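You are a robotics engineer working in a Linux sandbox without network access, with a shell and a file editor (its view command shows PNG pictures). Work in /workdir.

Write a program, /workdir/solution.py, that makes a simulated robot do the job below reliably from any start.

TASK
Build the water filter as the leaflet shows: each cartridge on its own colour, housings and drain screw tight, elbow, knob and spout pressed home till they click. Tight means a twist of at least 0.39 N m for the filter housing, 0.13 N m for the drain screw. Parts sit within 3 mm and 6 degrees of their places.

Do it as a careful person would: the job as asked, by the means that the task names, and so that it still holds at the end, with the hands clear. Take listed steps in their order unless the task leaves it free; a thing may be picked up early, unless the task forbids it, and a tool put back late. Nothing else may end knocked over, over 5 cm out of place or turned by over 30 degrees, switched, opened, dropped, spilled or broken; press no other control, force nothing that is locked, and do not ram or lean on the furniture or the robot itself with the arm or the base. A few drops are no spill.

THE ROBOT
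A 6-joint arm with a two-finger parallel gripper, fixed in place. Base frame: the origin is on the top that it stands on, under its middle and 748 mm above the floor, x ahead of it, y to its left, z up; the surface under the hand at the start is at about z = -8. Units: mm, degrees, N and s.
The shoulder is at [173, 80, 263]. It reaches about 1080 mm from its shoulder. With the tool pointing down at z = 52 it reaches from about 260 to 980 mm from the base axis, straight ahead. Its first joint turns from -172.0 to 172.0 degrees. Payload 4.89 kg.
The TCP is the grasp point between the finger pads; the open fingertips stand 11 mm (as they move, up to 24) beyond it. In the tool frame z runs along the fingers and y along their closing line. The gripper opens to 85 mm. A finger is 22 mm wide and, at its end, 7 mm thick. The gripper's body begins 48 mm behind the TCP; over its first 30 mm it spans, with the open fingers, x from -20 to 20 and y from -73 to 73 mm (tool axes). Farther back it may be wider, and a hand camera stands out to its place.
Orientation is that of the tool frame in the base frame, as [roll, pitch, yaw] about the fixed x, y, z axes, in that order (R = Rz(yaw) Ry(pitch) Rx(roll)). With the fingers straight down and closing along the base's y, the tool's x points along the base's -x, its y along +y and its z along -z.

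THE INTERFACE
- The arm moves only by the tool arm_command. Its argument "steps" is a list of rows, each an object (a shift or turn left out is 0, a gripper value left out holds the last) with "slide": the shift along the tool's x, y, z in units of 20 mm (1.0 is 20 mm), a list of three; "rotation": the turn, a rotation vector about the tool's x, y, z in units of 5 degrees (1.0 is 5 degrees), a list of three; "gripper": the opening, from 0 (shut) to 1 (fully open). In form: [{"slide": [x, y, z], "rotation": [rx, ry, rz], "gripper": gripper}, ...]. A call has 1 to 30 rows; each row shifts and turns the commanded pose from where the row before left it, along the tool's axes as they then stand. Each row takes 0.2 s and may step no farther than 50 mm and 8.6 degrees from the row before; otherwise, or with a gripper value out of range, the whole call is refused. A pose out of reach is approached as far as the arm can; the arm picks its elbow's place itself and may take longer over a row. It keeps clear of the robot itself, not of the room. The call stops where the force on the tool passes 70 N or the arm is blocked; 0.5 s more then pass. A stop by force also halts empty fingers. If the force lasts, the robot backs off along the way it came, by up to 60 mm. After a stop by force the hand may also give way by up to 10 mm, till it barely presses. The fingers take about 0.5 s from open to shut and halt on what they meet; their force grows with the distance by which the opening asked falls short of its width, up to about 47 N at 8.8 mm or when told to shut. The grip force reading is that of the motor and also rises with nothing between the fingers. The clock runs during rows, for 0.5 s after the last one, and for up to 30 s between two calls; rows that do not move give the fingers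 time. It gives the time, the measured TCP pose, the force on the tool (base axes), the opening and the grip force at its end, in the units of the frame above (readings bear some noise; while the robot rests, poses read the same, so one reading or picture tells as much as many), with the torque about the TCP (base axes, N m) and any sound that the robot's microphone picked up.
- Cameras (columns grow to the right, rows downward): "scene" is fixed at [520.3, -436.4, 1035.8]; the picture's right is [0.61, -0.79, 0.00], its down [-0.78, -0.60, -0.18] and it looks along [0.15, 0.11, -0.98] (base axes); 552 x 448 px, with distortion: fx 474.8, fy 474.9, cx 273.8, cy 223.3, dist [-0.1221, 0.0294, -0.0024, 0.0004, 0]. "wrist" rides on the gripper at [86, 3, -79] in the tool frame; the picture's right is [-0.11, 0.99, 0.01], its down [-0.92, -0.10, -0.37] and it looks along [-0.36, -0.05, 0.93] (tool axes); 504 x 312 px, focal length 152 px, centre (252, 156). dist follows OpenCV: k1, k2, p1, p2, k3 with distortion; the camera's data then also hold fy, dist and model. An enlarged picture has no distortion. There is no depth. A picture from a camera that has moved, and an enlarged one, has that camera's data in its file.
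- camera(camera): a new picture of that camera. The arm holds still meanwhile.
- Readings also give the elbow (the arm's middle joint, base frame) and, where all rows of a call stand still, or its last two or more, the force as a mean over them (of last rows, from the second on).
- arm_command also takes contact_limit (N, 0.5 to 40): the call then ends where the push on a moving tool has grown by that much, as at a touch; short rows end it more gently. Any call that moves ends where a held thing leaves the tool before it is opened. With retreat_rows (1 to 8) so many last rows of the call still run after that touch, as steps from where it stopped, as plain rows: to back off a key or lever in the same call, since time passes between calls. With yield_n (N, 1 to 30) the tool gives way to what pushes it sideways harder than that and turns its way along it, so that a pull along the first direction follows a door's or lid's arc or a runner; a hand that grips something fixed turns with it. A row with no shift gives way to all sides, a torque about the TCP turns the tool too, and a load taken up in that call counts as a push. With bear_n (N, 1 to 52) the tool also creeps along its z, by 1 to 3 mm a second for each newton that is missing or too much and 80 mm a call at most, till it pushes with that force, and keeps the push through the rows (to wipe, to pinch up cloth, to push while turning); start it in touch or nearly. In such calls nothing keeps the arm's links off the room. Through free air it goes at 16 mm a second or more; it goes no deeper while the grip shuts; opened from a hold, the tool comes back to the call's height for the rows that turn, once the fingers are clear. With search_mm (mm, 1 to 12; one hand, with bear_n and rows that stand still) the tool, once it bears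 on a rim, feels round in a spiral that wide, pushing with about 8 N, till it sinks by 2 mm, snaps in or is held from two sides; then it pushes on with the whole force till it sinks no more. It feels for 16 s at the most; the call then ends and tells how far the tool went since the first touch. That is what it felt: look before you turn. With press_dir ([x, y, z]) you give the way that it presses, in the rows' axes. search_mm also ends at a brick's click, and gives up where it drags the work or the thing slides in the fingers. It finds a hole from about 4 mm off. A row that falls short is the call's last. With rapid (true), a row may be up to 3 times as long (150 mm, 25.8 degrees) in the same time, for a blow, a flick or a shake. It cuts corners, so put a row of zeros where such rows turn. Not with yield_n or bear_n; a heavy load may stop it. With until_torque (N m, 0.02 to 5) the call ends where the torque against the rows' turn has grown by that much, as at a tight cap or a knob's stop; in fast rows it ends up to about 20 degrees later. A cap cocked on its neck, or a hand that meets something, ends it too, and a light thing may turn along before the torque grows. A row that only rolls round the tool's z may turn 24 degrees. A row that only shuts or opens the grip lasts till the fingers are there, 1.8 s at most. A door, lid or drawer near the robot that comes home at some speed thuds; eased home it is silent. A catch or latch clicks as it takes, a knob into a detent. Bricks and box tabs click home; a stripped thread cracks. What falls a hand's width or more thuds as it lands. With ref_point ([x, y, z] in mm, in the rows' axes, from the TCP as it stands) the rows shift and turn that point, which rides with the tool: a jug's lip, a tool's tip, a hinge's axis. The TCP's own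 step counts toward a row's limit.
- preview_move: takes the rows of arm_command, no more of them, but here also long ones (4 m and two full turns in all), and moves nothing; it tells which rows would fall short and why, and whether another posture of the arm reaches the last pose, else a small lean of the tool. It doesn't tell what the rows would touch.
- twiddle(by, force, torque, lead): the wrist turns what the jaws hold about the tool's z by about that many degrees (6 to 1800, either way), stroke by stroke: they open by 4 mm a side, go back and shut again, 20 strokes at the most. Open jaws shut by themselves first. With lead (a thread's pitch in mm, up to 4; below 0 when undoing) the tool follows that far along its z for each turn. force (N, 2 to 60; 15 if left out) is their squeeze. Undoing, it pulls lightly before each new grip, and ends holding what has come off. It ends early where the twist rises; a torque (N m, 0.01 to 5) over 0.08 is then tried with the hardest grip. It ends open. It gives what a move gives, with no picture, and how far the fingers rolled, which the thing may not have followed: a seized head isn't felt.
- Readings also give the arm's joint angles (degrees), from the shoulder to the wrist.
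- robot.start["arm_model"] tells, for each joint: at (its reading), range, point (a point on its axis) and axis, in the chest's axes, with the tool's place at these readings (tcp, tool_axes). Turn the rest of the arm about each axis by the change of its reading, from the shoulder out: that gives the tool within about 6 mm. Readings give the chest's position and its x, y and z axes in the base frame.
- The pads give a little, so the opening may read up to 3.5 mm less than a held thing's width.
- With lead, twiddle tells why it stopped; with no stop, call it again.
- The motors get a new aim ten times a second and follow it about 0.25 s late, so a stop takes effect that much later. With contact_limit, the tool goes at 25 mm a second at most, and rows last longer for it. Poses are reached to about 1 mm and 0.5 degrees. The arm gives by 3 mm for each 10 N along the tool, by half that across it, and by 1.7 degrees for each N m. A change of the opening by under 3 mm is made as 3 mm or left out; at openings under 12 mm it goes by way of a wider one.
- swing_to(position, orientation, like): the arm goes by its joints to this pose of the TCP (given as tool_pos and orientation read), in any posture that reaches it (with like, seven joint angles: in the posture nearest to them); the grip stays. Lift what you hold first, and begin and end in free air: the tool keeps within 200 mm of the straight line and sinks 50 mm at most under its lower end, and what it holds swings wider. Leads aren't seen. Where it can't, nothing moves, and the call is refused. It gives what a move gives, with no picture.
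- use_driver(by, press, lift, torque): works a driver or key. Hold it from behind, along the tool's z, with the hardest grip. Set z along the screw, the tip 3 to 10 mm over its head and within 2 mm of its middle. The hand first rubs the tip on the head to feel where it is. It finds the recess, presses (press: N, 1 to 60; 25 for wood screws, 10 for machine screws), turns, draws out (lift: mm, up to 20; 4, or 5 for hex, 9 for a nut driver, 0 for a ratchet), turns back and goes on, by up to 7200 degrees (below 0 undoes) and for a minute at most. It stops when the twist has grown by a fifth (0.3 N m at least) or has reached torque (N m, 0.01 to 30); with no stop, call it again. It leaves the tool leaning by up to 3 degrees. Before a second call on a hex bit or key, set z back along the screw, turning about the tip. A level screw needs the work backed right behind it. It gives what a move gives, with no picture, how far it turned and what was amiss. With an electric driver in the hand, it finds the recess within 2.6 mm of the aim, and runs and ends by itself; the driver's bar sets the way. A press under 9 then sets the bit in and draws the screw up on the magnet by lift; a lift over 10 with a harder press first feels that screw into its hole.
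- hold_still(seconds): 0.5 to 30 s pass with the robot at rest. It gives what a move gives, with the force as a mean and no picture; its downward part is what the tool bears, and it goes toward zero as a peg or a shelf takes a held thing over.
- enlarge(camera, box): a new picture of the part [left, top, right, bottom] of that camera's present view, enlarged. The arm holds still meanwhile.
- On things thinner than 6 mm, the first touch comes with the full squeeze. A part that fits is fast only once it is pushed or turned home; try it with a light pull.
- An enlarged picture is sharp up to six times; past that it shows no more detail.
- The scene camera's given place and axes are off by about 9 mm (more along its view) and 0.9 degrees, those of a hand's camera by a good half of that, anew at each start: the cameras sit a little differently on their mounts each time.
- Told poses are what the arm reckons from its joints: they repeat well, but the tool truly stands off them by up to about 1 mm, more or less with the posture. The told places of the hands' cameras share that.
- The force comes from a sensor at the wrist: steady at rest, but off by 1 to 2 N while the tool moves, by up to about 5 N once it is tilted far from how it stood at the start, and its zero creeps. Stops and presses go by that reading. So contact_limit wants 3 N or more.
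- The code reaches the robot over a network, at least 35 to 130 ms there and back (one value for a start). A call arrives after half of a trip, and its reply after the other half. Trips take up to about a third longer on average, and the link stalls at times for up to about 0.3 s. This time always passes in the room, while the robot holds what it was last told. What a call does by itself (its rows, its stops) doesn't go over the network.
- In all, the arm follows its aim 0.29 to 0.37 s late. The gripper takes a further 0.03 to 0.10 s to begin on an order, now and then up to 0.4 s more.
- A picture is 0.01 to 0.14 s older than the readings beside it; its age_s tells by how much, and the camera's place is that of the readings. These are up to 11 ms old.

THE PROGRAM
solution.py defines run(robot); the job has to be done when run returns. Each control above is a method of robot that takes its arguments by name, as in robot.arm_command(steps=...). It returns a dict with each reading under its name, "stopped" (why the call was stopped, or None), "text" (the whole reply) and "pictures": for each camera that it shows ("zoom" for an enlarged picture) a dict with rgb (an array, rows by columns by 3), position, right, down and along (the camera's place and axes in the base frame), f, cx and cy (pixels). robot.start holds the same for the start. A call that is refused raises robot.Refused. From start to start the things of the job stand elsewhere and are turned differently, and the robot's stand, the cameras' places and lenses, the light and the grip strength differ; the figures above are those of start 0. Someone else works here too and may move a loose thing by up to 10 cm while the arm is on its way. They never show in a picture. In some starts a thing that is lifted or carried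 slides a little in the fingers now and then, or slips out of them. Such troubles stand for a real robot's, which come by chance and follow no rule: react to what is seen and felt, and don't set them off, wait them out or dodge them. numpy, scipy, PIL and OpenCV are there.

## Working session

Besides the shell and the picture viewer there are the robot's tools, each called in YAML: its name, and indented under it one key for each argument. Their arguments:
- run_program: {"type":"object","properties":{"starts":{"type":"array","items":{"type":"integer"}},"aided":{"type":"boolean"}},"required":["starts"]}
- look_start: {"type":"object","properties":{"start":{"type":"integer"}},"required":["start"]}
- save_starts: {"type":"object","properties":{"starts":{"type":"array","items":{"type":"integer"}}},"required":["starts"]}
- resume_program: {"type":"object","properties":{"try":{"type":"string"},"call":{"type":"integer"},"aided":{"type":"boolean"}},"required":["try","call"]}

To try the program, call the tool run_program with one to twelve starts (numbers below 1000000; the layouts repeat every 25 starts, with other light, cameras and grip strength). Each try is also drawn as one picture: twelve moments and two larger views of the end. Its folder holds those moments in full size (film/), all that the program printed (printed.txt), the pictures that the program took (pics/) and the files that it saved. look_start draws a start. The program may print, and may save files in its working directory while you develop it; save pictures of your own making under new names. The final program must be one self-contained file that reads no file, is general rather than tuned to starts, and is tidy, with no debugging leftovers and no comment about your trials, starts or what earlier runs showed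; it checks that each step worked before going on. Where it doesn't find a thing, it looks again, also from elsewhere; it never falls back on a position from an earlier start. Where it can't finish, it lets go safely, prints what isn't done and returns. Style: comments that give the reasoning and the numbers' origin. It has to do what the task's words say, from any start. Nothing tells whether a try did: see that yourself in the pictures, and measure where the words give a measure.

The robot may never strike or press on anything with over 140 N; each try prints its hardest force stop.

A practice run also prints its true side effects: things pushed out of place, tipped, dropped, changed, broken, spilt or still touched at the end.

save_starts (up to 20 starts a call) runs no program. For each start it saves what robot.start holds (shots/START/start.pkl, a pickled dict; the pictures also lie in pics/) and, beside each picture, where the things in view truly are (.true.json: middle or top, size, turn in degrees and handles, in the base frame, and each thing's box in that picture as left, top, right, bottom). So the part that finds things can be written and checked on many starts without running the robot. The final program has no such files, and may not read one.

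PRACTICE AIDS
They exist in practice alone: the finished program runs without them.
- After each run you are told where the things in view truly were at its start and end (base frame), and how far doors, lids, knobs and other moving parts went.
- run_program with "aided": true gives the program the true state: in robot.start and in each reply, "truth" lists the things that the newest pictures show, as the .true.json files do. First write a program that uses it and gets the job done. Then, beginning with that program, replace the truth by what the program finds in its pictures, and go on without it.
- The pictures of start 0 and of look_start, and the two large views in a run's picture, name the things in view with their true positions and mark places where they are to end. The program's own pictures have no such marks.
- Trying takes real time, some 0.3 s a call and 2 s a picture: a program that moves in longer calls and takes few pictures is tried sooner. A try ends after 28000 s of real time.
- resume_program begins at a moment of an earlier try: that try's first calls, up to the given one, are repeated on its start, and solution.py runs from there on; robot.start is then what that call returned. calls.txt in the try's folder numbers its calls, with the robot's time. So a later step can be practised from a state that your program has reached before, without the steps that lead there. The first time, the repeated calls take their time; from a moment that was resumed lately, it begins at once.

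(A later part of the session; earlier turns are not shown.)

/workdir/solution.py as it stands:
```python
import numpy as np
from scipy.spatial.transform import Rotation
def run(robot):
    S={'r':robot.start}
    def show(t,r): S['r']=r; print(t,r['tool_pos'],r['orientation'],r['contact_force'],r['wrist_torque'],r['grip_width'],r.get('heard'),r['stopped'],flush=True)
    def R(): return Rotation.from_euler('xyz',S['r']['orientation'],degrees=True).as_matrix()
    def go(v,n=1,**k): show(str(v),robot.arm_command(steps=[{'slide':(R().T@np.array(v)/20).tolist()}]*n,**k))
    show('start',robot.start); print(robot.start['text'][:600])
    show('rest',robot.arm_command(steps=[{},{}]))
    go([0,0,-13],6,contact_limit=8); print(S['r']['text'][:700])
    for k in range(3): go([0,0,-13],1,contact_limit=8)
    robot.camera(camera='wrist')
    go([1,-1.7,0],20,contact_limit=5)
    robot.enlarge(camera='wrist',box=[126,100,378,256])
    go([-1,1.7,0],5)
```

```bash
cd /workdir && ls && wc -l src/*.py && cat build.py && cat ed.py && ls runs | tail -20 && df -h /workdir | tail -1
```

```text
build.py
ed.py
exp
last.sh
montage.py
pics
runs
shots
sol.py
solution.py
src
start0
tmp
   252 src/a_geometry.py
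   200 src/b_arm.py
    97 src/c_parts.py
   377 src/d_vision.py
   207 src/e_search.py
   184 src/f_bench.py
   306 src/g_plan.py
   203 src/h_scout.py
   427 src/i_job.py
  2253 total
import sys,glob
src=''.join(open(f).read() for f in sorted(glob.glob('/workdir/src/*.py')))
for f in sys.argv[1:]: src+='\n'+(open(f).read() if f.endswith('.py') else f)+'\n'
open('/workdir/solution.py','w').write(src.rstrip()+'\n')
open('/workdir/sol.py','w').write(''.join(open(f).read() for f in sorted(glob.glob('/workdir/src/*.py'))))
compile(src,'solution.py','exec')
def sub(f,a,b):
    import glob
    f=glob.glob('/workdir/src/'+f+'*')[0] if len(f)==1 else f
    s=open(f).read(); assert s.count(a)==1,(f,s.count(a),a); open(f,'w').write(s.replace(a,b))
def cut(f,a,b,new):
    "replace from the start of a up to (not including) b"
    import glob
    f=glob.glob('/workdir/src/'+f+'*')[0] if len(f)==1 else f
    s=open(f).read(); assert s.count(a)==1,(f,s.count(a),a); i=s.index(a); j=s.index(b,i+1) if b else len(s); open(f,'w').write(s[:i]+new+s[j:])
018_start201
019_start0
020_start202
020_start203
020_start204
020_start205
020_start206
020_start207
020_start208
020_start209
021_start206
022_start203
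022_start210
022_start211
022_start212
022_start213
022_start214
022_start215
022_start217
023_start215
/dev/vda        252G  3.3G   78G   4% /
```

```bash
cd /workdir && cat src/a_geometry.py src/b_arm.py src/c_parts.py
```

```text
import collections
import functools
import heapq
import itertools
import operator

import cv2
import numpy as np
from scipy import ndimage
from scipy.spatial.distance import cdist
from scipy.spatial.transform import Rotation

# --------------------------------------------------------------------------------------------------
# Geometry. Lengths are in mm and angles in degrees throughout.
# --------------------------------------------------------------------------------------------------

EX, EY, UP = np.eye(3)


def unit(v):
    v = np.asarray(v, float)
    return v / np.maximum(np.linalg.norm(v, axis=-1, keepdims=True), 1e-9)


def dot(a, b):
    return np.einsum('...i,...i', a, b)


def cross(a, b):
    """As np.cross, which is slow for single vectors."""
    return np.array([a[1] * b[2] - a[2] * b[1], a[2] * b[0] - a[0] * b[2], a[0] * b[1] - a[1] * b[0]])


def dist(a, b):
    return float(np.linalg.norm(np.subtract(a, b)))


def turn(vector):
    """The rotation matrix of a rotation vector."""
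    return cv2.Rodrigues(np.radians(np.asarray(vector, float)))[0]


def turn_vector(matrix):
    return np.degrees(Rotation.from_matrix(matrix).as_rotvec())


def level(angle):
    """The level unit vector with that heading."""
    return np.array([np.cos(np.radians(angle)), np.sin(np.radians(angle)), 0.0])


def spokes(count):
    return np.array([level(360 * k / count) for k in range(count)])


def heading(v):
    return float(np.degrees(np.arctan2(v[1], v[0])))


def wrap(angle):
    return (angle + 180.0) % 360.0 - 180.0


def angle_between(a, b):
    return float(np.degrees(np.arccos(np.clip(unit(a) @ unit(b), -1, 1))))


def swing_onto(a, b):
    """The least rotation that takes direction a to direction b."""
    return turn(unit(cross(a, b)) * angle_between(a, b))


def across(axis):
    """Two unit vectors square to the axis and to each other."""
    u = unit(cross(axis, EX if abs(axis[0]) < 0.9 else EY))
    return u, cross(axis, u)


class Pose:
    """A frame: its origin p, and its axes as the columns of R."""

    def __init__(self, p=(0, 0, 0), R=np.eye(3)):
        self.p, self.R = np.array(p, float), np.array(R, float)
        self.x, self.y, self.z = self.R.T

    def __matmul__(self, other):
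        if isinstance(other, Pose):
            return Pose(self @ other.p, self.R @ other.R)
        return np.asarray(other) @ self.R.T + self.p

    def inverse(self):
        return Pose(-self.R.T @ self.p, self.R.T)

    def local(self, points):
        return (np.asarray(points) - self.p) @ self.R

    def shifted(self, by):
        return Pose(self.p + by, self.R)

    def turned(self, matrix, about=None):
        about = self.p if about is None else about
        return Pose(about + matrix @ (self.p - about), matrix @ self.R)

    def toward(self, other, share):
        return Pose(self.p + share * (other.p - self.p),
                    self.R @ turn(share * turn_vector(self.R.T @ other.R)))

    def angle_to(self, other):
        return float(np.degrees(np.arccos(np.clip((np.sum(self.R * other.R) - 1) / 2, -1, 1))))


# Sight lines that graze a solid by less than this pass it, so that it doesn't hide its own outline.
GRAZE = 0.15


class Rod:
    """A cylinder or cone from a to b (points, or heights on the z axis), perhaps with a bore.

    rims tells which of its ends show as a line in a picture; a clear rod hides nothing; lobes is
    the share by which the radius swells and shrinks, eight times round.
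    """

    def __init__(self, a, b, radius, end_radius=None, bore=0.0, rims=(0, 1), clear=False, lobes=0.0):
        self.a, self.b = (v * UP if np.isscalar(v) else np.array(v, float) for v in (a, b))
        self.radii = np.array([radius, radius if end_radius is None else end_radius], float)
        self.bore, self.rims, self.clear, self.lobes = bore, rims, clear, lobes
        self.length, self.axis = dist(self.a, self.b), unit(self.b - self.a)
        self.middle = (self.a + self.b) / 2
        self.reach = float(np.hypot(self.length / 2, self.radii.max()))

    def placed(self, pose, scale=1.0):
        return Rod(pose @ (self.a * scale), pose @ (self.b * scale), *self.radii * scale,
                   self.bore * scale, self.rims, self.clear, self.lobes)

    def distance(self, points):
        """How far the points are from the solid; below zero inside it."""
        d = points - self.a
        t = d @ self.axis
        r = np.sqrt(np.maximum(dot(d, d) - t * t, 0))
        radial = r - self.radii[0] - np.diff(self.radii) * np.clip(t / self.length, 0, 1)
        if self.bore:
            radial = np.maximum(radial, self.bore - r)
        axial = np.abs(t - self.length / 2) - self.length / 2
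        return (np.hypot(np.maximum(radial, 0), np.maximum(axial, 0))
                + np.minimum(np.maximum(radial, axial), 0))

    def hides(self, points, eye):
        """Which points it hides: their sight lines run between its ends, mantle and bore."""
        if self.clear:
            return np.zeros(len(points), bool)
        start, ray = points - self.a, eye - points
        height, climb = start @ self.axis, ray @ self.axis + 1e-9
        ends = (np.array([[GRAZE], [self.length - GRAZE]]) - height) / climb
        start, ray = start - np.outer(height, self.axis), ray - np.outer(climb, self.axis)
        speed = dot(ray, ray) + 1e-9
        nearest = -dot(start, ray) / speed
        miss = dot(start, start) - nearest ** 2 * speed
        outer, inner = (np.sqrt(np.maximum(radius ** 2 - miss, 0) / speed)
                        for radius in (self.radii.min() - GRAZE, self.bore and self.bore + GRAZE))
        enter = np.maximum(np.maximum(ends.min(axis=0), nearest - outer), 0)
        leave = np.minimum(np.minimum(ends.max(axis=0), nearest + outer), 1)
        return (enter < leave) & ((enter < nearest - inner) | (leave > nearest + inner))

    def circle(self, share, radius, spacing):
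        """Points round the axis at that share of the length, and their tangents."""
        u, v = across(self.axis)
        angles = np.linspace(0, 2 * np.pi, max(6, int(2 * np.pi * radius / spacing)), endpoint=False)
        angles = angles[:, None]
        out, along = np.cos(angles) * u + np.sin(angles) * v, np.cos(angles) * v - np.sin(angles) * u
        return (self.a + share * (self.b - self.a) + radius * (1 - self.lobes * np.cos(8 * angles)) * out,
                along + 8 * self.lobes * np.sin(8 * angles) * out)

    def lines(self, eye, spacing):
        """Points and tangents of its rims and of its two flanks as seen from the eye."""
        for end in self.rims:
            for radius in filter(None, (self.radii[end], self.bore)):
                yield self.circle(end, radius, spacing)
        height = (eye - self.a) @ self.axis
        aside = eye - self.a - height * self.axis
        slope = (self.radii[1] - self.radii[0]) / self.length
        cosine = (self.radii[0] + slope * height) / max(np.linalg.norm(aside), 1e-6)
        # A foreshortened flank gets fewer points, so that it counts as much as it shows.
        count = round(self.length * np.linalg.norm(aside) / dist(eye, self.a) / spacing)
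        if abs(cosine) < 1 and count:
            shares = (np.arange(count)[:, None] + 0.5) / count
            for sine in np.sqrt(1 - cosine ** 2) * np.array([-1, 1]):
                out = cosine * unit(aside) + sine * cross(self.axis, unit(aside))
                first, last = self.a + self.radii[0] * out, self.b + self.radii[1] * out
                yield first + shares * (last - first), np.tile(unit(last - first), (count, 1))

    def skin(self, spacing):
        """Points spread over its mantle and its end faces."""
        shares = np.linspace(0, 1, int(self.length / spacing) + 2)
        rings = [(share, np.interp(share, (0, 1), self.radii)) for share in shares]
        rings += [(end, radius) for end in self.rims
                  for radius in np.arange(self.radii[end] - spacing, self.bore, -spacing)]
        return np.concatenate([self.circle(*ring, spacing)[0] for ring in rings])


class Box:
    """A box between two corners that are given in a frame."""

    def __init__(self, low, high, pose=Pose()):
        self.pose = Pose(pose @ (np.add(low, high) / 2), pose.R)
        self.half = np.abs(np.subtract(high, low)) / 2
        self.middle, self.reach = self.pose.p, float(np.linalg.norm(self.half))

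    def placed(self, pose, scale=1.0):
        return Box(-self.half * scale, self.half * scale, pose @ Pose(self.middle * scale, self.pose.R))

    def distance(self, points):
        d = np.abs(self.pose.local(points)) - self.half
        return np.linalg.norm(np.maximum(d, 0), axis=-1) + np.minimum(d.max(axis=-1), 0)

    def hides(self, points, eye):
        start = self.pose.local(points)
        faces = (np.array([-1, 1])[:, None, None] * (self.half - GRAZE) - start) / (
            self.pose.local(eye) - start + 1e-9)
        return np.maximum(faces.min(axis=0).max(axis=1), 0) < np.minimum(faces.max(axis=0).min(axis=1), 1)


def hidden(points, eye, solids):
    """Which of the points lie behind one of the solids."""
    covered = np.zeros(len(points), bool)
    if len(points):
        rays = unit(points - eye)
        for solid in solids:
            toward = solid.middle - eye
            if toward @ toward - max((rays @ toward).max(), 0) ** 2 < solid.reach ** 2:
                covered |= solid.hides(points, eye)
    return covered


class Shape:
    """A part's solid, made of rods, in the part's own frame."""

    def __init__(self, rods, scale=1.0):
        self.rods = [rod.placed(Pose(), scale) for rod in rods]
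        self.skin = np.concatenate([rod.skin(6.0) for rod in self.rods])
        self.middle = (self.skin.min(axis=0) + self.skin.max(axis=0)) / 2
        self.reach = float(np.linalg.norm(self.skin - self.middle, axis=1).max())
        self.longest = np.eye(3)[np.ptp(self.skin, axis=0).argmax()]

    def outline(self, pose, eye, spacing):
        """Points and tangents of the lines that it shows to the eye when it stands at the pose."""
        eye = pose.local(eye)
        lines = [line for rod in self.rods for line in rod.lines(eye, spacing)]
        points, tangents = (np.concatenate(column) for column in zip(*lines))
        seen = ~hidden(points, eye, self.rods)
        return pose @ points[seen], tangents[seen] @ pose.R.T


# --------------------------------------------------------------------------------------------------
# The arm: kinematics, its bulk, and moves along a list of poses.
# --------------------------------------------------------------------------------------------------

FULL_OPENING = 85.0
PAD_LENGTH, PAD_WIDTH = 37.0, 22.0


class Trouble(Exception):
    """A step didn't work out; the caller looks again and tries anew."""


class Blocked(Trouble):
    """The hand met something where there was thought to be room."""


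def tool_axes(azimuth, tilt=0.0):
    """Jaws level, the camera toward azimuth; a tilt above 0 points the fingers that way too."""
    x = level(azimuth)
    return np.column_stack([x, cross(-UP, x), -UP]) @ turn(EY * tilt)


def tip_length(opening):
    """How far the fingertips stand beyond the TCP: 11 mm open and 24 shut, on links of 57 mm."""
    return float(np.sqrt(57.0 ** 2 - (opening / 2 - 5.5) ** 2) - 32.7)


def beads(a, b, radius, spacing=None):
    """A row of spheres (x, y, z, radius) from a to b."""
    count = int(dist(a, b) / (spacing or radius)) + 2
    return np.c_[np.linspace(a, b, count), np.full(count, radius)]


def carried(pose, spheres):
    return np.column_stack([pose @ spheres[:, :3], spheres[:, 3]])


class Kinematics:
    """Closed-form kinematics of the elbow-up posture that the arm starts in."""

    def __init__(self, start):
        model = start['arm_model']
        points, side = np.array(model['point']), np.array(model['axis'][1])
        self.origin = points[0] + start['chest position']
        self.upper, self.fore = dist(points[0], points[3]), dist(points[3], points[4])
        self.shoulder_offset, self.fore_offset, self.offset = (points[[1, 4, 5]] - points[0]) @ side
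        to_tcp = np.array(model['tcp']) - points[5]
        self.link, self.hand = (abs(to_tcp @ model['axis'][joint]) for joint in (5, 6))
        # The third of the seven listed joints is a dummy. The limits keep the arm off its stops
        # and off its singular postures: the straight elbow and the aligned wrist.
        self.low, self.high = np.delete(np.array(model['range']), 2, axis=0).T + [[4], [-4]]
        self.low[2], self.low[4], self.high[4] = 10.0, 18.0, 162.0

    def joints(self, pose):
        """The joint angles for a pose of the TCP, or None where it is out of reach."""
        centre = pose.p - self.hand * pose.z - self.origin
        radius = np.hypot(*centre[:2])
        if radius < 1.2 * self.offset:
            return None
        q1 = heading(centre) - np.degrees(np.arcsin(self.offset / radius))
        out, side = level(q1), level(q1 + 90)
        pitch = np.arctan2(-pose.z @ out, -pose.z[2])
        link = np.cos(pitch) * out - np.sin(pitch) * UP
        u, z = (centre - self.link * link) @ np.c_[out, UP]
        cosine = (u * u + z * z - self.upper ** 2 - self.fore ** 2) / (2 * self.upper * self.fore)
        if abs(cosine) > 1:
            return None
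        q3 = np.arccos(cosine)
        q2 = np.arctan2(u, z) - np.arctan2(self.fore * np.sin(q3), self.upper + self.fore * cosine)
        q5 = np.arccos(np.clip(pose.z @ side, -1, 1))
        q6 = np.arctan2(pose.y @ link, -pose.x @ link)
        q = np.r_[q1, np.degrees([q2, q3, q2 + q3 - pitch, q5, q6])]
        return q if np.all((q >= self.low) & (q <= self.high)) else None

    def chain(self, q):
        """The elbow, the three points of the wrist, and the pose of the TCP."""
        out, side = level(q[0]), level(q[0] + 90)
        a, b, pitch = np.radians([q[1], q[1] + q[2], q[1] + q[2] - q[3]])
        elbow = self.origin + self.fore_offset * side + self.upper * (np.sin(a) * out + np.cos(a) * UP)
        first = elbow + self.fore * (np.sin(b) * out + np.cos(b) * UP)
        second = first + (self.offset - self.fore_offset) * side
        link = np.cos(pitch) * out - np.sin(pitch) * UP
        third = second + self.link * link
        z = turn(-link * q[4]) @ side
        R = np.column_stack([-link, cross(link, z), z]) @ turn(UP * q[5])
        return (elbow, first, second, third), Pose(third + self.hand * z, R)

    def bulk(self, q):
        """Forearm and wrist as spheres, and upper arm and forearm as rods for the hand to avoid."""
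        (elbow, first, second, third), pose = self.chain(q)
        side = level(q[0] + 90)
        # Each wrist housing juts out behind its joint.
        spheres = [beads(elbow, first, 48), beads(first - 20 * side, second, 48, 30),
                   beads(second - 25 * unit(third - second), third, 48, 30),
                   beads(third - 25 * pose.z, third, 48, 30)]
        upper = self.origin + self.shoulder_offset * side, elbow + (self.shoulder_offset - self.fore_offset) * side
        return np.concatenate(spheres), [Rod(*upper, 65), Rod(elbow, first, 50)]


@functools.lru_cache
def hand_spheres(opening, lens):
    """The hand as spheres in the tool frame, as measured in pictures of it from two sides."""
    half, tip = opening / 2, tip_length(opening)
    finger = [beads((x, half + 3.5, tip - 3.5), (x, half + 3.5, tip - 36), 3.8, 5) for x in (-7.5, 0, 7.5)]
    finger += [beads((0, half + 8, tip - 13), (0, half + 8, tip - 40), 7)]
    for x in (-7, 7):
        finger += [beads((x, half + 9, tip - 47), (x, half + 26, tip - 50), 8.5),
                   beads((x, half + 26, tip - 50), (x, 58 + opening / 10, -68 - opening / 4), 8.5),
                   beads((1.6 * x, half + 9, tip - 47), (1.6 * x, 13, -80), 8)]
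    finger = np.concatenate(finger)
    camera = lens.p - 16 * lens.z
    return np.concatenate([
        finger, finger * (1, -1, 1, 1),
        beads((0, -12, -70), (0, 12, -70), 22, 12), beads((0, -24, -88), (0, 24, -88), 23, 16),
        beads((0, 0, -128), (0, 0, -220), 42, 20), beads((-38, 0, -102), (-38, 0, -110), 26),
        beads(camera - 5 * lens.x, camera + 5 * lens.x, 22), beads(camera, (38, 0, -122), 14)])


class Arm:
    """Moves the robot and keeps its latest readings."""

    def __init__(self, robot):
        self.robot = robot
        self.kinematics = Kinematics(robot.start)
        self.heard = ''
        self.note(robot.start)
        # Rows add up from the commanded pose, which under load is not the measured one.
        self.aim = self.pose

    def note(self, reply):
        self.pose = Pose(reply['tool_pos'],
                         Rotation.from_euler('xyz', reply['orientation'], degrees=True).as_matrix())
        self.q = np.delete(np.array(reply['joint angles'], float), 2)
        self.force = np.array(reply['contact_force'], float)
        self.torque = np.array(reply['wrist_torque'], float)
        self.opening, self.squeeze = reply['grip_width'], reply['grasp_force']
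        self.stopped = reply['stopped']
        self.heard += str(reply.get('heard', ''))

    def command(self, rows, **options):
        self.note(self.robot.arm_command(steps=rows, **options))

    def unloaded(self):
        """In free air the tool is where it was told to be."""
        self.aim = self.pose

    def trim(self):
        """Have the next move make up for most of the arm's miss; the rest is chance, and doesn't repeat."""
        self.aim = self.aim.toward(self.pose, 0.6)

    def follow(self, goals, step=40.0, swing=7.0, **options):
        """Go straight from pose to pose, by at most step and swing a row. False if stopped.

        A number among the poses sets the opening.
        """
        rows, way = [], [self.aim]
        for goal in goals:
            start = way[-1]
            if not isinstance(goal, Pose):
                rows.append({'gripper': float(np.clip(goal / FULL_OPENING, 0, 1))})
                way.append(start)
                continue
            count = max(1, int(np.ceil(max(dist(start.p, goal.p) / step, start.angle_to(goal) / swing) - 1e-3)))
            for k in range(count):
                here, there = way[-1], start.toward(goal, (k + 1) / count)
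                rows.append({'slide': (here.local(there.p) / 20).round(6).tolist(),
                             'rotation': (turn_vector(here.R.T @ there.R) / 5).round(6).tolist()})
                way.append(there)
        for first in range(0, len(rows), 30):
            leg = way[first:first + 31]
            self.command(rows[first:first + 30], **options)
            self.aim = leg[-1]
            if self.stopped:
                # A stop leaves the commanded pose on the path, as far along as the tool got.
                fine = [a.toward(b, share) for a, b in zip(leg, leg[1:]) for share in np.linspace(0, 1, 21)]
                self.aim = min(fine, key=lambda at: dist(at.p, self.pose.p) + at.angle_to(self.pose))
                return False
        return True

    def shift(self, by, **options):
        return self.follow([self.aim.shifted(by)], **options)

    def screwing(self, angle, advance=0.0):
        """Poses that roll the tool on by that angle, and advance it along its z."""
        shares = np.linspace(0, 1, 2 + int(abs(angle) / 120))[1:]
        return [self.aim @ Pose(share * advance * UP, turn(share * angle * UP)) for share in shares]

    def grip(self, opening):
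        self.follow([opening, self.aim])

    def rest(self):
        """Stand still for a moment: only then do force and torque read true."""
        self.command([{}, {}])

    def bear(self, force, **options):
        """Press straight down. Giving way to the sides keeps the arm's flexing from dragging the base."""
        self.command([{}] * 4, bear_n=force, press_dir=(-self.pose.R[2]).tolist(), **(options or {'yield_n': 2}))
        self.unloaded()


# --------------------------------------------------------------------------------------------------
# The kit. Its sizes were measured in close pictures and are given for a base plate 240 mm long;
# the whole kit scales with the plate, which is measured anew each time.
# --------------------------------------------------------------------------------------------------

PLATE = Box((-120, -60, 0), (120, 60, 26.6))
PLATE_TOP, DISC_TOP, PORT_TOP, BOSS_TOP = 26.6, 37.2, 38.1, 42.0
BOSS_PITCH, BOSS_RADIUS = 76.0, 22.4
BOSSES = [np.array([x, 23.73, 0]) for x in (0, -BOSS_PITCH, BOSS_PITCH)]
PORTS = [np.array([x, -39.69, 0]) for x in (-100, -38, 38, 100)]
BOSS_RODS = [Rod(PLATE_TOP, BOSS_TOP, 22.0, bore=19.1, rims=(1,)),
             Rod(DISC_TOP - 0.4, DISC_TOP, 16.8, bore=10.0, rims=(1,))]
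PORT_RODS = [Rod(PLATE_TOP, PORT_TOP, 9.45, rims=(1,))]
BASE_RODS = ([rod.placed(Pose(at)) for at in BOSSES for rod in BOSS_RODS]
             + [rod.placed(Pose(at)) for at in PORTS for rod in PORT_RODS])
BOSS_CORES = [Rod(PLATE_TOP, DISC_TOP - 0.5, 19.1, bore=6.5).placed(Pose(at)) for at in BOSSES]

# The rings wait on a ridge, the tubes and the spout in a rack; heights are over the table.
RIDGE_TOP = 10.6
RACK = Box((-113, -57, 0), (113, 57, 15.3))
RACK_TUBES = np.array([(x, -36.5, 3.3) for x in (-93, -31, 31)])
RACK_SPOUT = np.array([93.5, 0, 6.0])

# A leaflet is a board that leans back, with a scale of its own.
BOARD_WIDTH, BOARD_HEIGHT, BOARD_LEAN = 389.0, 279.0, 30.0

# The fingertips reach this far beyond the point at which a part is gripped.
GRIP_DEPTH = 8.0


def lying(height, roll=0.0):
    """A part's pose on its side, its axis along x at that height."""
    return Pose(height * UP, turn(EY * 90) @ turn(UP * roll))


def tipped(height, angle):
    """A part's pose when tipped over by that angle, its foot at that height."""
    return Pose(height * UP, turn(EY * angle))


class Kind:
    """A kind of part, in its own frame: z up its axis from its foot.

    tone: how it stands out in a picture, at the height and radius that core gives.
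    rests: its poses on a flat top, the usual ones first.
    grips: (x, z, width, closing) for the point between the pads and their closing line, None where
    any across the axis will do; the better ones first.
    heights: of its foot over the table where it meets its seat, where it comes to rest in it, and
    when it is home; then by how much it may seem to stand higher than that and still be in its seat.
    period: the turn about z after which it looks the same, 0 if it is round.
    """

    def __init__(self, name, rods, tone, core, rests, grips, heights, period=0, two_ended=False):
        self.name, self.rods, self.tone, self.core = name, rods, tone, core
        self.rests, self.grips, self.period, self.two_ended = rests, grips, period, two_ended
        self.entry, self.rest, self.home, self.slack = heights


def cartridge(colour, tone):
    return Kind(colour + ' cartridge', [Rod(0, 81.5, 18, bore=6.8)], tone, (78, 10), [Pose(), lying(18)],
                [(0, 70, 36, None), (0, 58, 36, None)], (TUBE_TOP, 38.1, 38.1, 3), two_ended=True)


TUBE_TOP = PLATE_TOP + 95
PUSH_FIT = (PORT_TOP, 29.6, 27.6, 4)
HOOK = [(22.2 - 22.2 * np.cos(a), 0, 100.3 + 22.2 * np.sin(a)) for a in np.linspace(0, np.pi, 7)]

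# A ring is pinched by its wall. The inner finger can't pass the boss, so it falls the last bit.
RING = Kind('seal ring', [Rod(1.05, 3.45, 26.2, bore=22.8)], 'red', (2.3, 24.5), [Pose()],
            [(23.6, GRIP_DEPTH + 0.7, 5.2, EX)], (BOSS_TOP, BOSS_TOP + 1, PLATE_TOP, 3), two_ended=True)
TUBE = Kind('core tube', [Rod(0, 95, 6.05, bore=3.75)], None, (48, 0), [Pose(), lying(6)],
            [(0, 82, 12.2, None), (0, 66, 12.2, None)], (DISC_TOP, PLATE_TOP, PLATE_TOP, 5), two_ended=True)
CARTRIDGES = [cartridge('white', 'light'), cartridge('black', 'dark'), cartridge('orange', 'yellow')]
HOUSING = Kind('housing', [Rod(0, 12.5, 26.3, bore=23.4), Rod(12.5, 92, 25.4, rims=(), clear=True),
                           Rod(92, 96.7, 25.4, 19, rims=(), clear=True), Rod(96.7, 108.4, 16.3),
                           Rod(108.4, 110, 16.3, 13, rims=(), clear=True)],
               'light', (103, 5), [Pose(), lying(25.8), tipped(110, 180)],
               [(0, 108.5, 33.2, None), (0, 76, 50.6, None), (0, 55, 50.6, None)], (TUBE_TOP, 39.3, 31.5, 7))
SCREW = Kind('drain screw', [Rod(0, 10.1, 4.5, rims=(0,)), Rod(10.1, 22.2, 10)], 'yellow', (16, 3),
             [Pose(), lying(10), tipped(2.7, 56), tipped(23, 180)],
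             [(0, 22, 19.8, None), (0, 17, 19.8, None), (0, 11, 19.8, None), (0, 11.3, 22.6, UP)], (PORT_TOP, 35, 27.6, 4))
KNOB = Kind('knob', [Rod(0, 10.9, 4.5, rims=(0,)), Rod(10.9, 24.8, 12, lobes=0.05),
                     Rod(24.8, 27.2, 12, 10.2, rims=(1,), lobes=0.05)], 'dark', (18, 3),
            [Pose(), lying(12.2), tipped(2.6, 51), tipped(27.2, 180)], 
            [(0, 22, 24.7, EX), (0, 13.6, 24.7, EX), (0, 13.6, 27.2, UP)], PUSH_FIT, period=45)
# On its side the elbow rolls by 6 degrees, till its outlet touches the table.
ELBOW = Kind('elbow', [Rod(0, 10.2, 4.5, rims=(0,)), Rod(10.2, 31, 8.1, rims=(0,)), Rod(31, 33.6, 8.1, 5.4),
                       Rod((0, 0, 24.5), (18.9, 0, 24.5), 6.3, rims=(1,))], 'light', (23, 2),
             [lying(7.7, 84), lying(7.7, -84), tipped(2, 48), tipped(33.6, 180), tipped(18.9, 90), Pose()],
             [(5.4, 24.5, 28.5, EX), (0, 24.5, 16.2, EY), (5.4, 17, 28.5, EX), (2, 16.8, 33.6, UP)], PUSH_FIT, period=360)
SPOUT = Kind('spout', [Rod(0, 10, 4.5, rims=(0,)), Rod(10, 35, 7.9), Rod(35, 100.3, 4.25, rims=())]
             + [Rod(a, b, 4.25, rims=()) for a, b in zip(HOOK, HOOK[1:])]
             + [Rod(HOOK[-1], (44.4, 0, 91), 4.25, rims=(1,))], None, (60, 0),
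             [lying(7, 86), lying(7, -86)],
             [(0, 100, 8.5, EY), (0, 82, 8.5, None), (0, 62, 8.5, None)], PUSH_FIT, period=360)
```

```bash
cd /workdir && cat src/d_vision.py
```

```text
# --------------------------------------------------------------------------------------------------
# Vision. Light, colours and exposure vary, so parts are told by their outlines and by how they
# stand out from what is round them, never by a fixed colour.
# --------------------------------------------------------------------------------------------------

# Each tone as a function of the logarithms of red, green and blue, so that gain drops out.
TONES = {'light': lambda r, g, b: np.minimum(np.minimum(r, g), b),
         'dark': lambda r, g, b: -np.maximum(np.maximum(r, g), b),
         'red': lambda r, g, b: r - g,
         'yellow': lambda r, g, b: 0.7 * g - b}
DIRECTIONS = 8
FINE = 64


def sample(image, pixels, mode=cv2.INTER_LINEAR):
    """The image at an array of (column, row); OpenCV takes under 32768 of them in a line."""
    flat = np.clip(pixels, -9, 9999).astype(np.float32).reshape(1, -1, 2)
    values = [cv2.remap(image, flat[:, first:first + 32000], None, mode)[0]
              for first in range(0, flat.shape[1], 32000)]
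    return np.concatenate(values or [image[0, :0]]).reshape(pixels.shape[:-1] + image.shape[2:])


def joined(tiles):
    """Tiles stacked top to bottom, their exposures evened out at the seams."""
    steps = [np.median((above[-1] + 1.0) / (below[0] + 1.0), axis=0) for above, below in zip(tiles, tiles[1:])]
    gains = np.cumprod([np.ones(3)] + steps, axis=0)
    gains = np.float32(gains / np.median(gains, axis=0))
    return np.concatenate([tile * gain for tile, gain in zip(tiles, gains)])


def mosaic(rows):
    """One picture from rows of adjoining enlarged ones."""
    strips = [joined([tile['rgb'].swapaxes(0, 1) for tile in row]).swapaxes(0, 1) for row in rows]
    return dict(rows[0][0], rgb=np.ascontiguousarray(joined(strips)))


def camera_pose(picture):
    axes = np.column_stack([picture['right'], picture['down'], picture['along']])
    return Pose(picture['position'], Rotation.from_matrix(axes).as_matrix())


class Shot:
    """A picture of the hand's camera, with the hand (spheres in the base frame) masked out."""

    def __init__(self, picture, hand, correction):
        self.told, self.told_focus = camera_pose(picture), picture['f']
        self.centre = np.array([picture['cx'], picture['cy']]) - 0.5
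        self.correct(correction)
        # Whole numbers, FINE to a grey level, take half the memory of floats.
        self.image = (FINE * cv2.GaussianBlur(picture['rgb'], (0, 0), 0.9)).astype(np.uint16)
        # Most of a picture is flat, so its weaker slopes tell the grain.
        self.grain = max(0.7, float(np.percentile(np.linalg.norm(self.slopes(self.lattice(6))[..., 0], axis=2), 35)))
        self.open = self.beside(hand)
        self.maps = {}

    def correct(self, correction):
        """Apply the camera's true offset (3), turn (3) and change of focal length (percent)."""
        self.camera = self.told @ Pose(correction[:3], turn(correction[3:6]))
        self.eye = self.camera.p
        self.focus = self.told_focus * (1 + correction[6] / 100)

    @property
    def rgb(self):
        return self.image / np.float32(FINE)

    def colours(self, pixels):
        return sample(self.image, pixels) / np.float32(FINE)

    def slopes(self, pixels):
        """How the three colours change there, to the right and downward."""
        return np.stack([self.colours(pixels + way) - self.colours(pixels - way) for way in np.eye(2)], axis=-1) / 2

    def lattice(self, spacing):
        steps = (np.arange((spacing - 1) / 2, size, spacing) for size in self.image.shape[1::-1])
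        return np.stack(np.meshgrid(*steps), axis=-1)

    def beside(self, hand):
        """A mask of the pixels that the hand leaves open; it is worked out for every sixth."""
        hand = hand[self.camera.local(hand[:, :3])[:, 2] > hand[:, 3]]
        toward = hand[:, :3] - self.eye
        grazing = np.sqrt(dot(toward, toward) - hand[:, 3] ** 2)
        free = np.uint8([np.all(row @ toward.T < grazing, axis=1) for row in self.rays(self.lattice(6))])
        mask = cv2.resize(free, self.image.shape[1::-1], interpolation=cv2.INTER_NEAREST)
        return cv2.erode(mask, np.ones((7, 7), np.uint8), borderValue=0)

    def project(self, points):
        local = self.camera.local(points)
        return self.centre + self.focus * local[..., :2] / np.maximum(local[..., 2:], 1e-3)

    def rays(self, pixels):
        flat = (pixels - self.centre) / self.focus
        return unit(np.concatenate([flat, np.ones_like(flat[..., :1])], axis=-1)) @ self.camera.R.T

    def pixel_size(self, point):
        return dist(point, self.eye) / self.focus

    def shows(self, points):
        return sample(self.open, self.project(points), cv2.INTER_NEAREST) > 0

    def contrast(self, tone):
        """How far each pixel stands out in that tone from the ground, 75 pixels round it: 0 to 255."""
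        if tone not in self.maps:
            value = cv2.blur(TONES[tone](*cv2.split(np.log(self.rgb + 8))), (3, 3))
            ground = cv2.morphologyEx(cv2.blur(value, (9, 9)), cv2.MORPH_OPEN, np.ones((75, 75), np.uint8))
            self.maps[tone] = np.uint8(255 * np.clip((value - ground) / 0.6, 0, 1))
        return self.maps[tone]

    def line_map(self):
        """For each direction, stacked: how plainly a line of it passes within 2 pixels."""
        if 'lines' not in self.maps:
            cos = sin = 0
            for channel in cv2.split(self.image):
                right, down = (cv2.Sobel(channel, cv2.CV_32F, x, 1 - x, scale=1 / 8 / FINE) for x in (1, 0))
                cos, sin = cos + right * right - down * down, sin + 2 * right * down
            power = np.hypot(cos, sin) + 1e-6
            weight = 255 * power / (power + np.float32(5 * self.grain) ** 2)
            layers = []
            for angle in np.linspace(0, 2 * np.pi, DIRECTIONS, endpoint=False, dtype=np.float32):
                match = np.maximum(-(cos * np.cos(angle) + sin * np.sin(angle)) / power, 0)
                layers.append(cv2.dilate((weight * match * match).astype(np.uint8), np.ones((5, 5), np.uint8)))
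            self.maps['lines'] = np.stack(layers) * self.open
        return self.maps['lines']

    def outline(self, shape, pose, spacing, solids=()):
        """The points of a part's outline that this picture shows, and their directions in it."""
        points, tangents = shape.outline(pose, self.eye, spacing)
        seen = self.shows(points) & ~hidden(points, self.eye, solids)
        points, tangents = points[seen], tangents[seen]
        return points, unit(self.project(points + 0.1 * tangents) - self.project(points))


class Camera:
    """Takes enlarged pictures with the hand's camera."""

    def __init__(self, arm):
        self.arm, self.picture = arm, arm.robot.start['pictures']['wrist']
        self.lens = arm.pose.inverse() @ camera_pose(self.picture)
        self.frame = np.array(self.picture['rgb'].shape[1::-1], float)
        self.correction = np.zeros(7)

    def tiles(self, low, high, zoom):
        """The region between two corners of the plain picture, enlarged piece by piece."""
        tile = self.frame / zoom
        counts = np.clip(np.ceil((high - low) / tile - 0.05), 1, int(zoom)).astype(int)
        first = np.clip((low + high - counts * tile) / 2, 0, self.frame - counts * tile)

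        def piece(corner):
            box = np.r_[corner, np.minimum(corner + tile, self.frame)]
            return self.arm.robot.enlarge(camera='wrist', box=box.clip(0).tolist())['pictures']['zoom']

        rows = [[piece(first + tile * (i, j)) for i in range(counts[0])] for j in range(counts[1])]
        return Shot(mosaic(rows), carried(self.arm.pose, hand_spheres(self.arm.opening, self.lens)), self.correction)

    def panorama(self):
        return self.tiles(0 * self.frame, self.frame, 3)

    def look(self, points, margin=10.0, pixel_size=0.45):
        """A picture of the points and so much round them, in which a pixel spans no more than that."""
        local = (self.arm.pose @ self.lens).local(points)
        scale = self.picture['f'] / np.maximum(local[:, 2:], 20)
        middle = self.picture['cx'], self.picture['cy']
        low = np.clip(middle + ((local[:, :2] - margin) * scale).min(axis=0), 0, self.frame - 1)
        high = np.clip(middle + ((local[:, :2] + margin) * scale).max(axis=0), low + 1, self.frame)
        # Past six times an enlargement shows nothing more.
        zoom = max(min(self.frame / (high - low)), round(1 / (pixel_size * np.median(scale))))
        return self.tiles(low, high, min(zoom, 6))


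def emphasis(along):
    """Each outline point's direction as a number, and its weight.

    Rare directions count for more: straight lines are everywhere, and it is ends and bends that tell a part.
    """
    numbers = np.round(np.arctan2(along[:, 1], along[:, 0]) / np.pi * DIRECTIONS).astype(int) % DIRECTIONS
    weights = np.bincount(numbers)[numbers] ** -0.5
    return numbers, weights * len(weights) / max(weights.sum(), 1e-9)


class Edges:
    """The edges that a picture shows within reach (in mm) of a part's outline."""

    def __init__(self, shot, shape, pose, reach, solids=()):
        self.shot, self.size = shot, shot.pixel_size(pose @ shape.middle)
        spacing = max(2.5 * self.size, 1.0)
        points, along = shot.outline(shape, pose, spacing, solids)
        normals = along[:, ::-1] * (1, -1)
        span = max(1.5, reach / self.size)
        step = max(0.5, span / 16)
        offsets = step * np.arange(-np.ceil(span / step) - 1, np.ceil(span / step) + 2)
        pixels = shot.project(points)[:, None] + offsets[:, None] * normals[:, None]
        slopes = shot.slopes(pixels)
        crossing, running = (np.linalg.norm(dot(slopes, way[:, None, None]), axis=2) for way in (normals, along))
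        before, here, after = crossing[:, :-2], crossing[:, 1:-1], crossing[:, 2:]
        # An edge is a peak that runs within 27 degrees of the outline; the nearer one is preferred.
        peaks = (here > before) & (here >= after) & (here > 2 * running[:, 1:-1]) & (here > 2.5 * shot.grain)
        merit = peaks * np.sqrt(here) * np.exp(-0.8 * (offsets[1:-1] / span) ** 2)
        rows = np.flatnonzero(peaks.any(axis=1))
        best = rows, merit[rows].argmax(axis=1)
        between = 0.5 * (before - after)[best] / (before - 2 * here + after)[best]
        self.points, self.normals = points[rows], normals[rows]
        self.pixels = pixels[:, 1:-1][best] + (step * between)[:, None] * self.normals
        # Each point's weight is booked to the half of the part that it is on.
        upper = (pose.local(points) - shape.middle) @ shape.longest > 0
        weights = emphasis(along)[1][:, None] * np.c_[~upper, upper]
        self.weights, self.sought = weights[rows], weights.sum(axis=0)
        self.tolerance = 0.35 + 0.6 * self.size

    def misses(self, motion=Pose()):
        """How far the outline, so moved, is from these edges, in mm."""
        return dot(self.shot.project(motion @ self.points) - self.pixels, self.normals) * self.size


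def robust_step(misses, start, spread, soft):
    """A Gauss-Newton step that makes the misses small, discounting those well over soft.

    The unknowns stand at start, and are drawn to zero with the given standard deviations.
    """
    now = misses(0 * start)
    slopes = np.column_stack([(misses(1e-3 * way) - now) / 1e-3 for way in np.eye(len(start))])
    prior = np.diag(1 / np.square(spread))
    step = 0 * start
    for _ in range(6):
        # Neighbouring edge points err alike, so each counts as a tenth of a measurement.
        weights = 0.1 / (soft ** 2 + (now + slopes @ step) ** 2)
        step = -np.linalg.solve(slopes.T * weights @ slopes + prior, slopes.T @ (weights * now) + prior @ start)
    return step


def fit(shape, pose, shots, spread, reach=4.0, solids=(), frame=None):
    """Pull a part's outline onto the edges in the pictures.

    spread: how freely it shifts along and turns about the axes of frame, by default level axes
    through its middle. Gives its pose, and the share of the outline in view that lies on edges.
    """
    frame = frame or Pose(pose @ shape.middle)
    guess, change = pose, np.zeros(6)

    def motion(x):
        return frame @ Pose(x[:3], turn(x[3:])) @ frame.inverse()

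    for span in np.geomspace(reach, 0.8, 2 + int(2 * np.log(max(reach, 1)))):
        found = [Edges(shot, shape, pose, span, solids) for shot in shots]
        tolerance = np.concatenate([np.full(len(edges.points), edges.tolerance) for edges in found])
        undo = motion(change).inverse()

        def misses(step):
            moved = motion(change + step) @ undo
            return np.concatenate([edges.misses(moved) for edges in found])

        step = robust_step(misses, change, spread, np.maximum(span / 3, tolerance / 2))
        hits = (np.abs(misses(step)) < tolerance) @ np.concatenate([edges.weights for edges in found])
        change = change + step
        pose = motion(change) @ guess
    # The added points keep a scrap of outline from passing for the whole, and one half alone won't do.
    sought = sum(edges.sought for edges in found)
    share = hits.sum() / (sought.sum() + 10)
    return pose, min(share, 1.7 * np.min((hits + 20 * share) / (sought + 20)))


def ground_grid(centre, radius, height, spacing=3.5):
    """Level points that fill a circle."""
    steps = np.arange(-radius, radius + 1e-6, spacing)
    x, y = (values.ravel() for values in np.meshgrid(steps, steps))
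    return np.c_[x + centre[0], y + centre[1], np.full(len(x), height)][np.hypot(x, y) <= radius]


def standing_out(shots, tone, places, pattern, solids):
    """The mean contrast at a pattern of points over each place, in the pictures that show it."""
    total, count = np.zeros((2, len(places)))
    middles = places + pattern.mean(axis=0)
    for shot in shots:
        seen = np.flatnonzero(shot.shows(middles))
        seen = seen[~hidden(middles[seen], shot.eye, solids)]
        total[seen] += sample(shot.contrast(tone), shot.project(places[seen] + pattern[:, None])).mean(axis=0)
        count[seen] += 1
    return total / np.maximum(count, min(len(shots), 1.4))


def line_scores(shape, pose, shifts, shots, solids=()):
    """How well the part's outline lies on lines, for each of these shifts of its pose."""
    total, count = np.zeros(len(shifts)), 12
    for shot in shots:
        points, along = shot.outline(shape, pose, np.clip(shape.reach / 8, 3, 7), solids)
        layers, weights = emphasis(along)
        lines = shot.line_map()
        pixels = np.clip(shot.project(points + shifts[:, None]) + 0.5, 0, np.array(lines.shape[:0:-1]) - 1)
        total += lines[layers, pixels[..., 1].astype(int), pixels[..., 0].astype(int)] @ weights / 255
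        count += len(points)
    return total / count


def seek(shape, poses, shifts, shots, spread, solids=(), frame=None):
    """As fit, from those of the poses and their shifts that suit the pictures best."""
    scores = np.array([line_scores(shape, pose, shifts, shots, solids) for pose in poses])
    guesses = [poses[k].shifted(shifts[scores[k].argmax()]) for k in np.argsort(-scores.max(axis=1))[:3]]
    return max((fit(shape, guess, shots, spread, 3.0, solids, frame) for guess in guesses), key=lambda found: found[1])


def top_view(shot, image, corner, size, spacing):
    """The image laid onto a level rectangle that begins at the corner; x runs along its columns."""
    row = corner + np.outer(np.arange(0, size[0], spacing), EX)
    return sample(image, np.float32([shot.project(row + y * EY) for y in np.arange(0, size[1], spacing)]))


def peaks_of(image, window, count):
    """The (column, row) of the highest local maxima."""
    rows, columns = np.nonzero((image == ndimage.maximum_filter(image, window)) & (image > 0))
    return np.c_[columns, rows][np.argsort(-image[rows, columns])[:count]]


def base_guesses(shot):
    """Poses and scales of the base, from pairs of bull's-eyes such as its bosses make."""
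    # The table is about level with the robot's foot, which puts the bosses near this height.
    corner, spacing = np.r_[shot.eye[:2] - 600, 40.0], 1.5
    view = top_view(shot, np.log(shot.rgb[..., 2] + 8) * shot.open, corner, (1200, 1200), spacing)
    slope = cv2.Sobel(view, -1, 1, 0) + 1j * cv2.Sobel(view, -1, 0, 1)
    doubled = (slope ** 2 / (np.abs(slope) ** 2 + 0.2)).astype(np.complex64)
    x, y = np.meshgrid(*[spacing * np.arange(-18, 19)] * 2)
    pattern = np.exp(2j * np.arctan2(y, x)) * (np.abs(np.hypot(x, y) - 16) < 11)
    roundness = cv2.filter2D(doubled.real, -1, pattern.real) + cv2.filter2D(doubled.imag, -1, pattern.imag)
    centres = corner + spacing * np.c_[peaks_of(roundness, 21, 7), np.zeros(7)]
    for middle, end in itertools.permutations(centres, 2):
        scale = dist(middle, end) / BOSS_PITCH
        if 0.85 < scale < 1.4:
            for yaw in heading(end - middle) + np.array([0, 180]):
                axes = turn(UP * yaw)
                yield Pose(middle - axes @ (BOSSES[0] + 39 * UP) * scale, axes), scale


def calibrate(pose, scale, shots, correction, reaches):
    """Fit the base's pose and scale together with the camera's error, from views of the base."""
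    # The camera's error is told to be about 5 mm and 0.5 degrees; the base may be anywhere.
    spread = np.r_[5, 5, 9, 0.5, 0.5, 0.5, 0.5, np.full(5, 50.0)]
    for reach in reaches:
        found = []
        for shot in shots:
            shot.correct(correction)
            shape = Shape(BASE_RODS, scale)
            # Each view is matched on its own first: they don't agree until the camera is known.
            shifts = ground_grid((0, 0), reach, 0, 1.5)
            near = pose.shifted(shifts[line_scores(shape, pose, shifts, [shot]).argmax()]) if reach > 3 else pose
            near, share = fit(shape, near, [shot], (9, 9, 9, 0.01, 0.01, 3), min(reach, 2.5))
            if share > 0.4:
                edges = Edges(shot, shape, near, 0.8)
                edges.points = near.local(edges.points)
                found.append(edges)
        if len(found) < 2:
            raise Trouble('the base shows in too few views')

        def moved(x):
            return pose.shifted(x[7:10]).turned(turn(UP * x[10]))

        def misses(x):
            for edges in found:
                edges.shot.correct(correction + x[:7])
            grown = Pose(moved(x).p, moved(x).R * (1 + x[11] / 100))
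            return np.concatenate([edges.misses(grown) for edges in found])

        soft = np.concatenate([np.full(len(edges.points), edges.tolerance / 2) for edges in found])
        step = robust_step(misses, np.r_[correction, np.zeros(5)], spread, np.maximum(soft, reach / 15))
        pose, scale, correction = moved(step), scale * (1 + step[11] / 100), correction + step[:7]
    for shot in shots:
        shot.correct(correction)
    return pose, scale, correction


def find_base(shots):
    """The likeliest pose and scale of the base, and the share of its outline that is there."""
    best = (None, 1.0, 0.0)
    for shot in shots:
        for pose, scale in base_guesses(shot):
            pose, share = fit(Shape(BASE_RODS, scale), pose, [shot], (9, 9, 9, 0.01, 0.01, 3))
            if share > best[2] and shot.shows(pose @ (np.array(PORTS + BOSSES) * scale)).sum() >= 5:
                best = pose, scale, share
    return best
```

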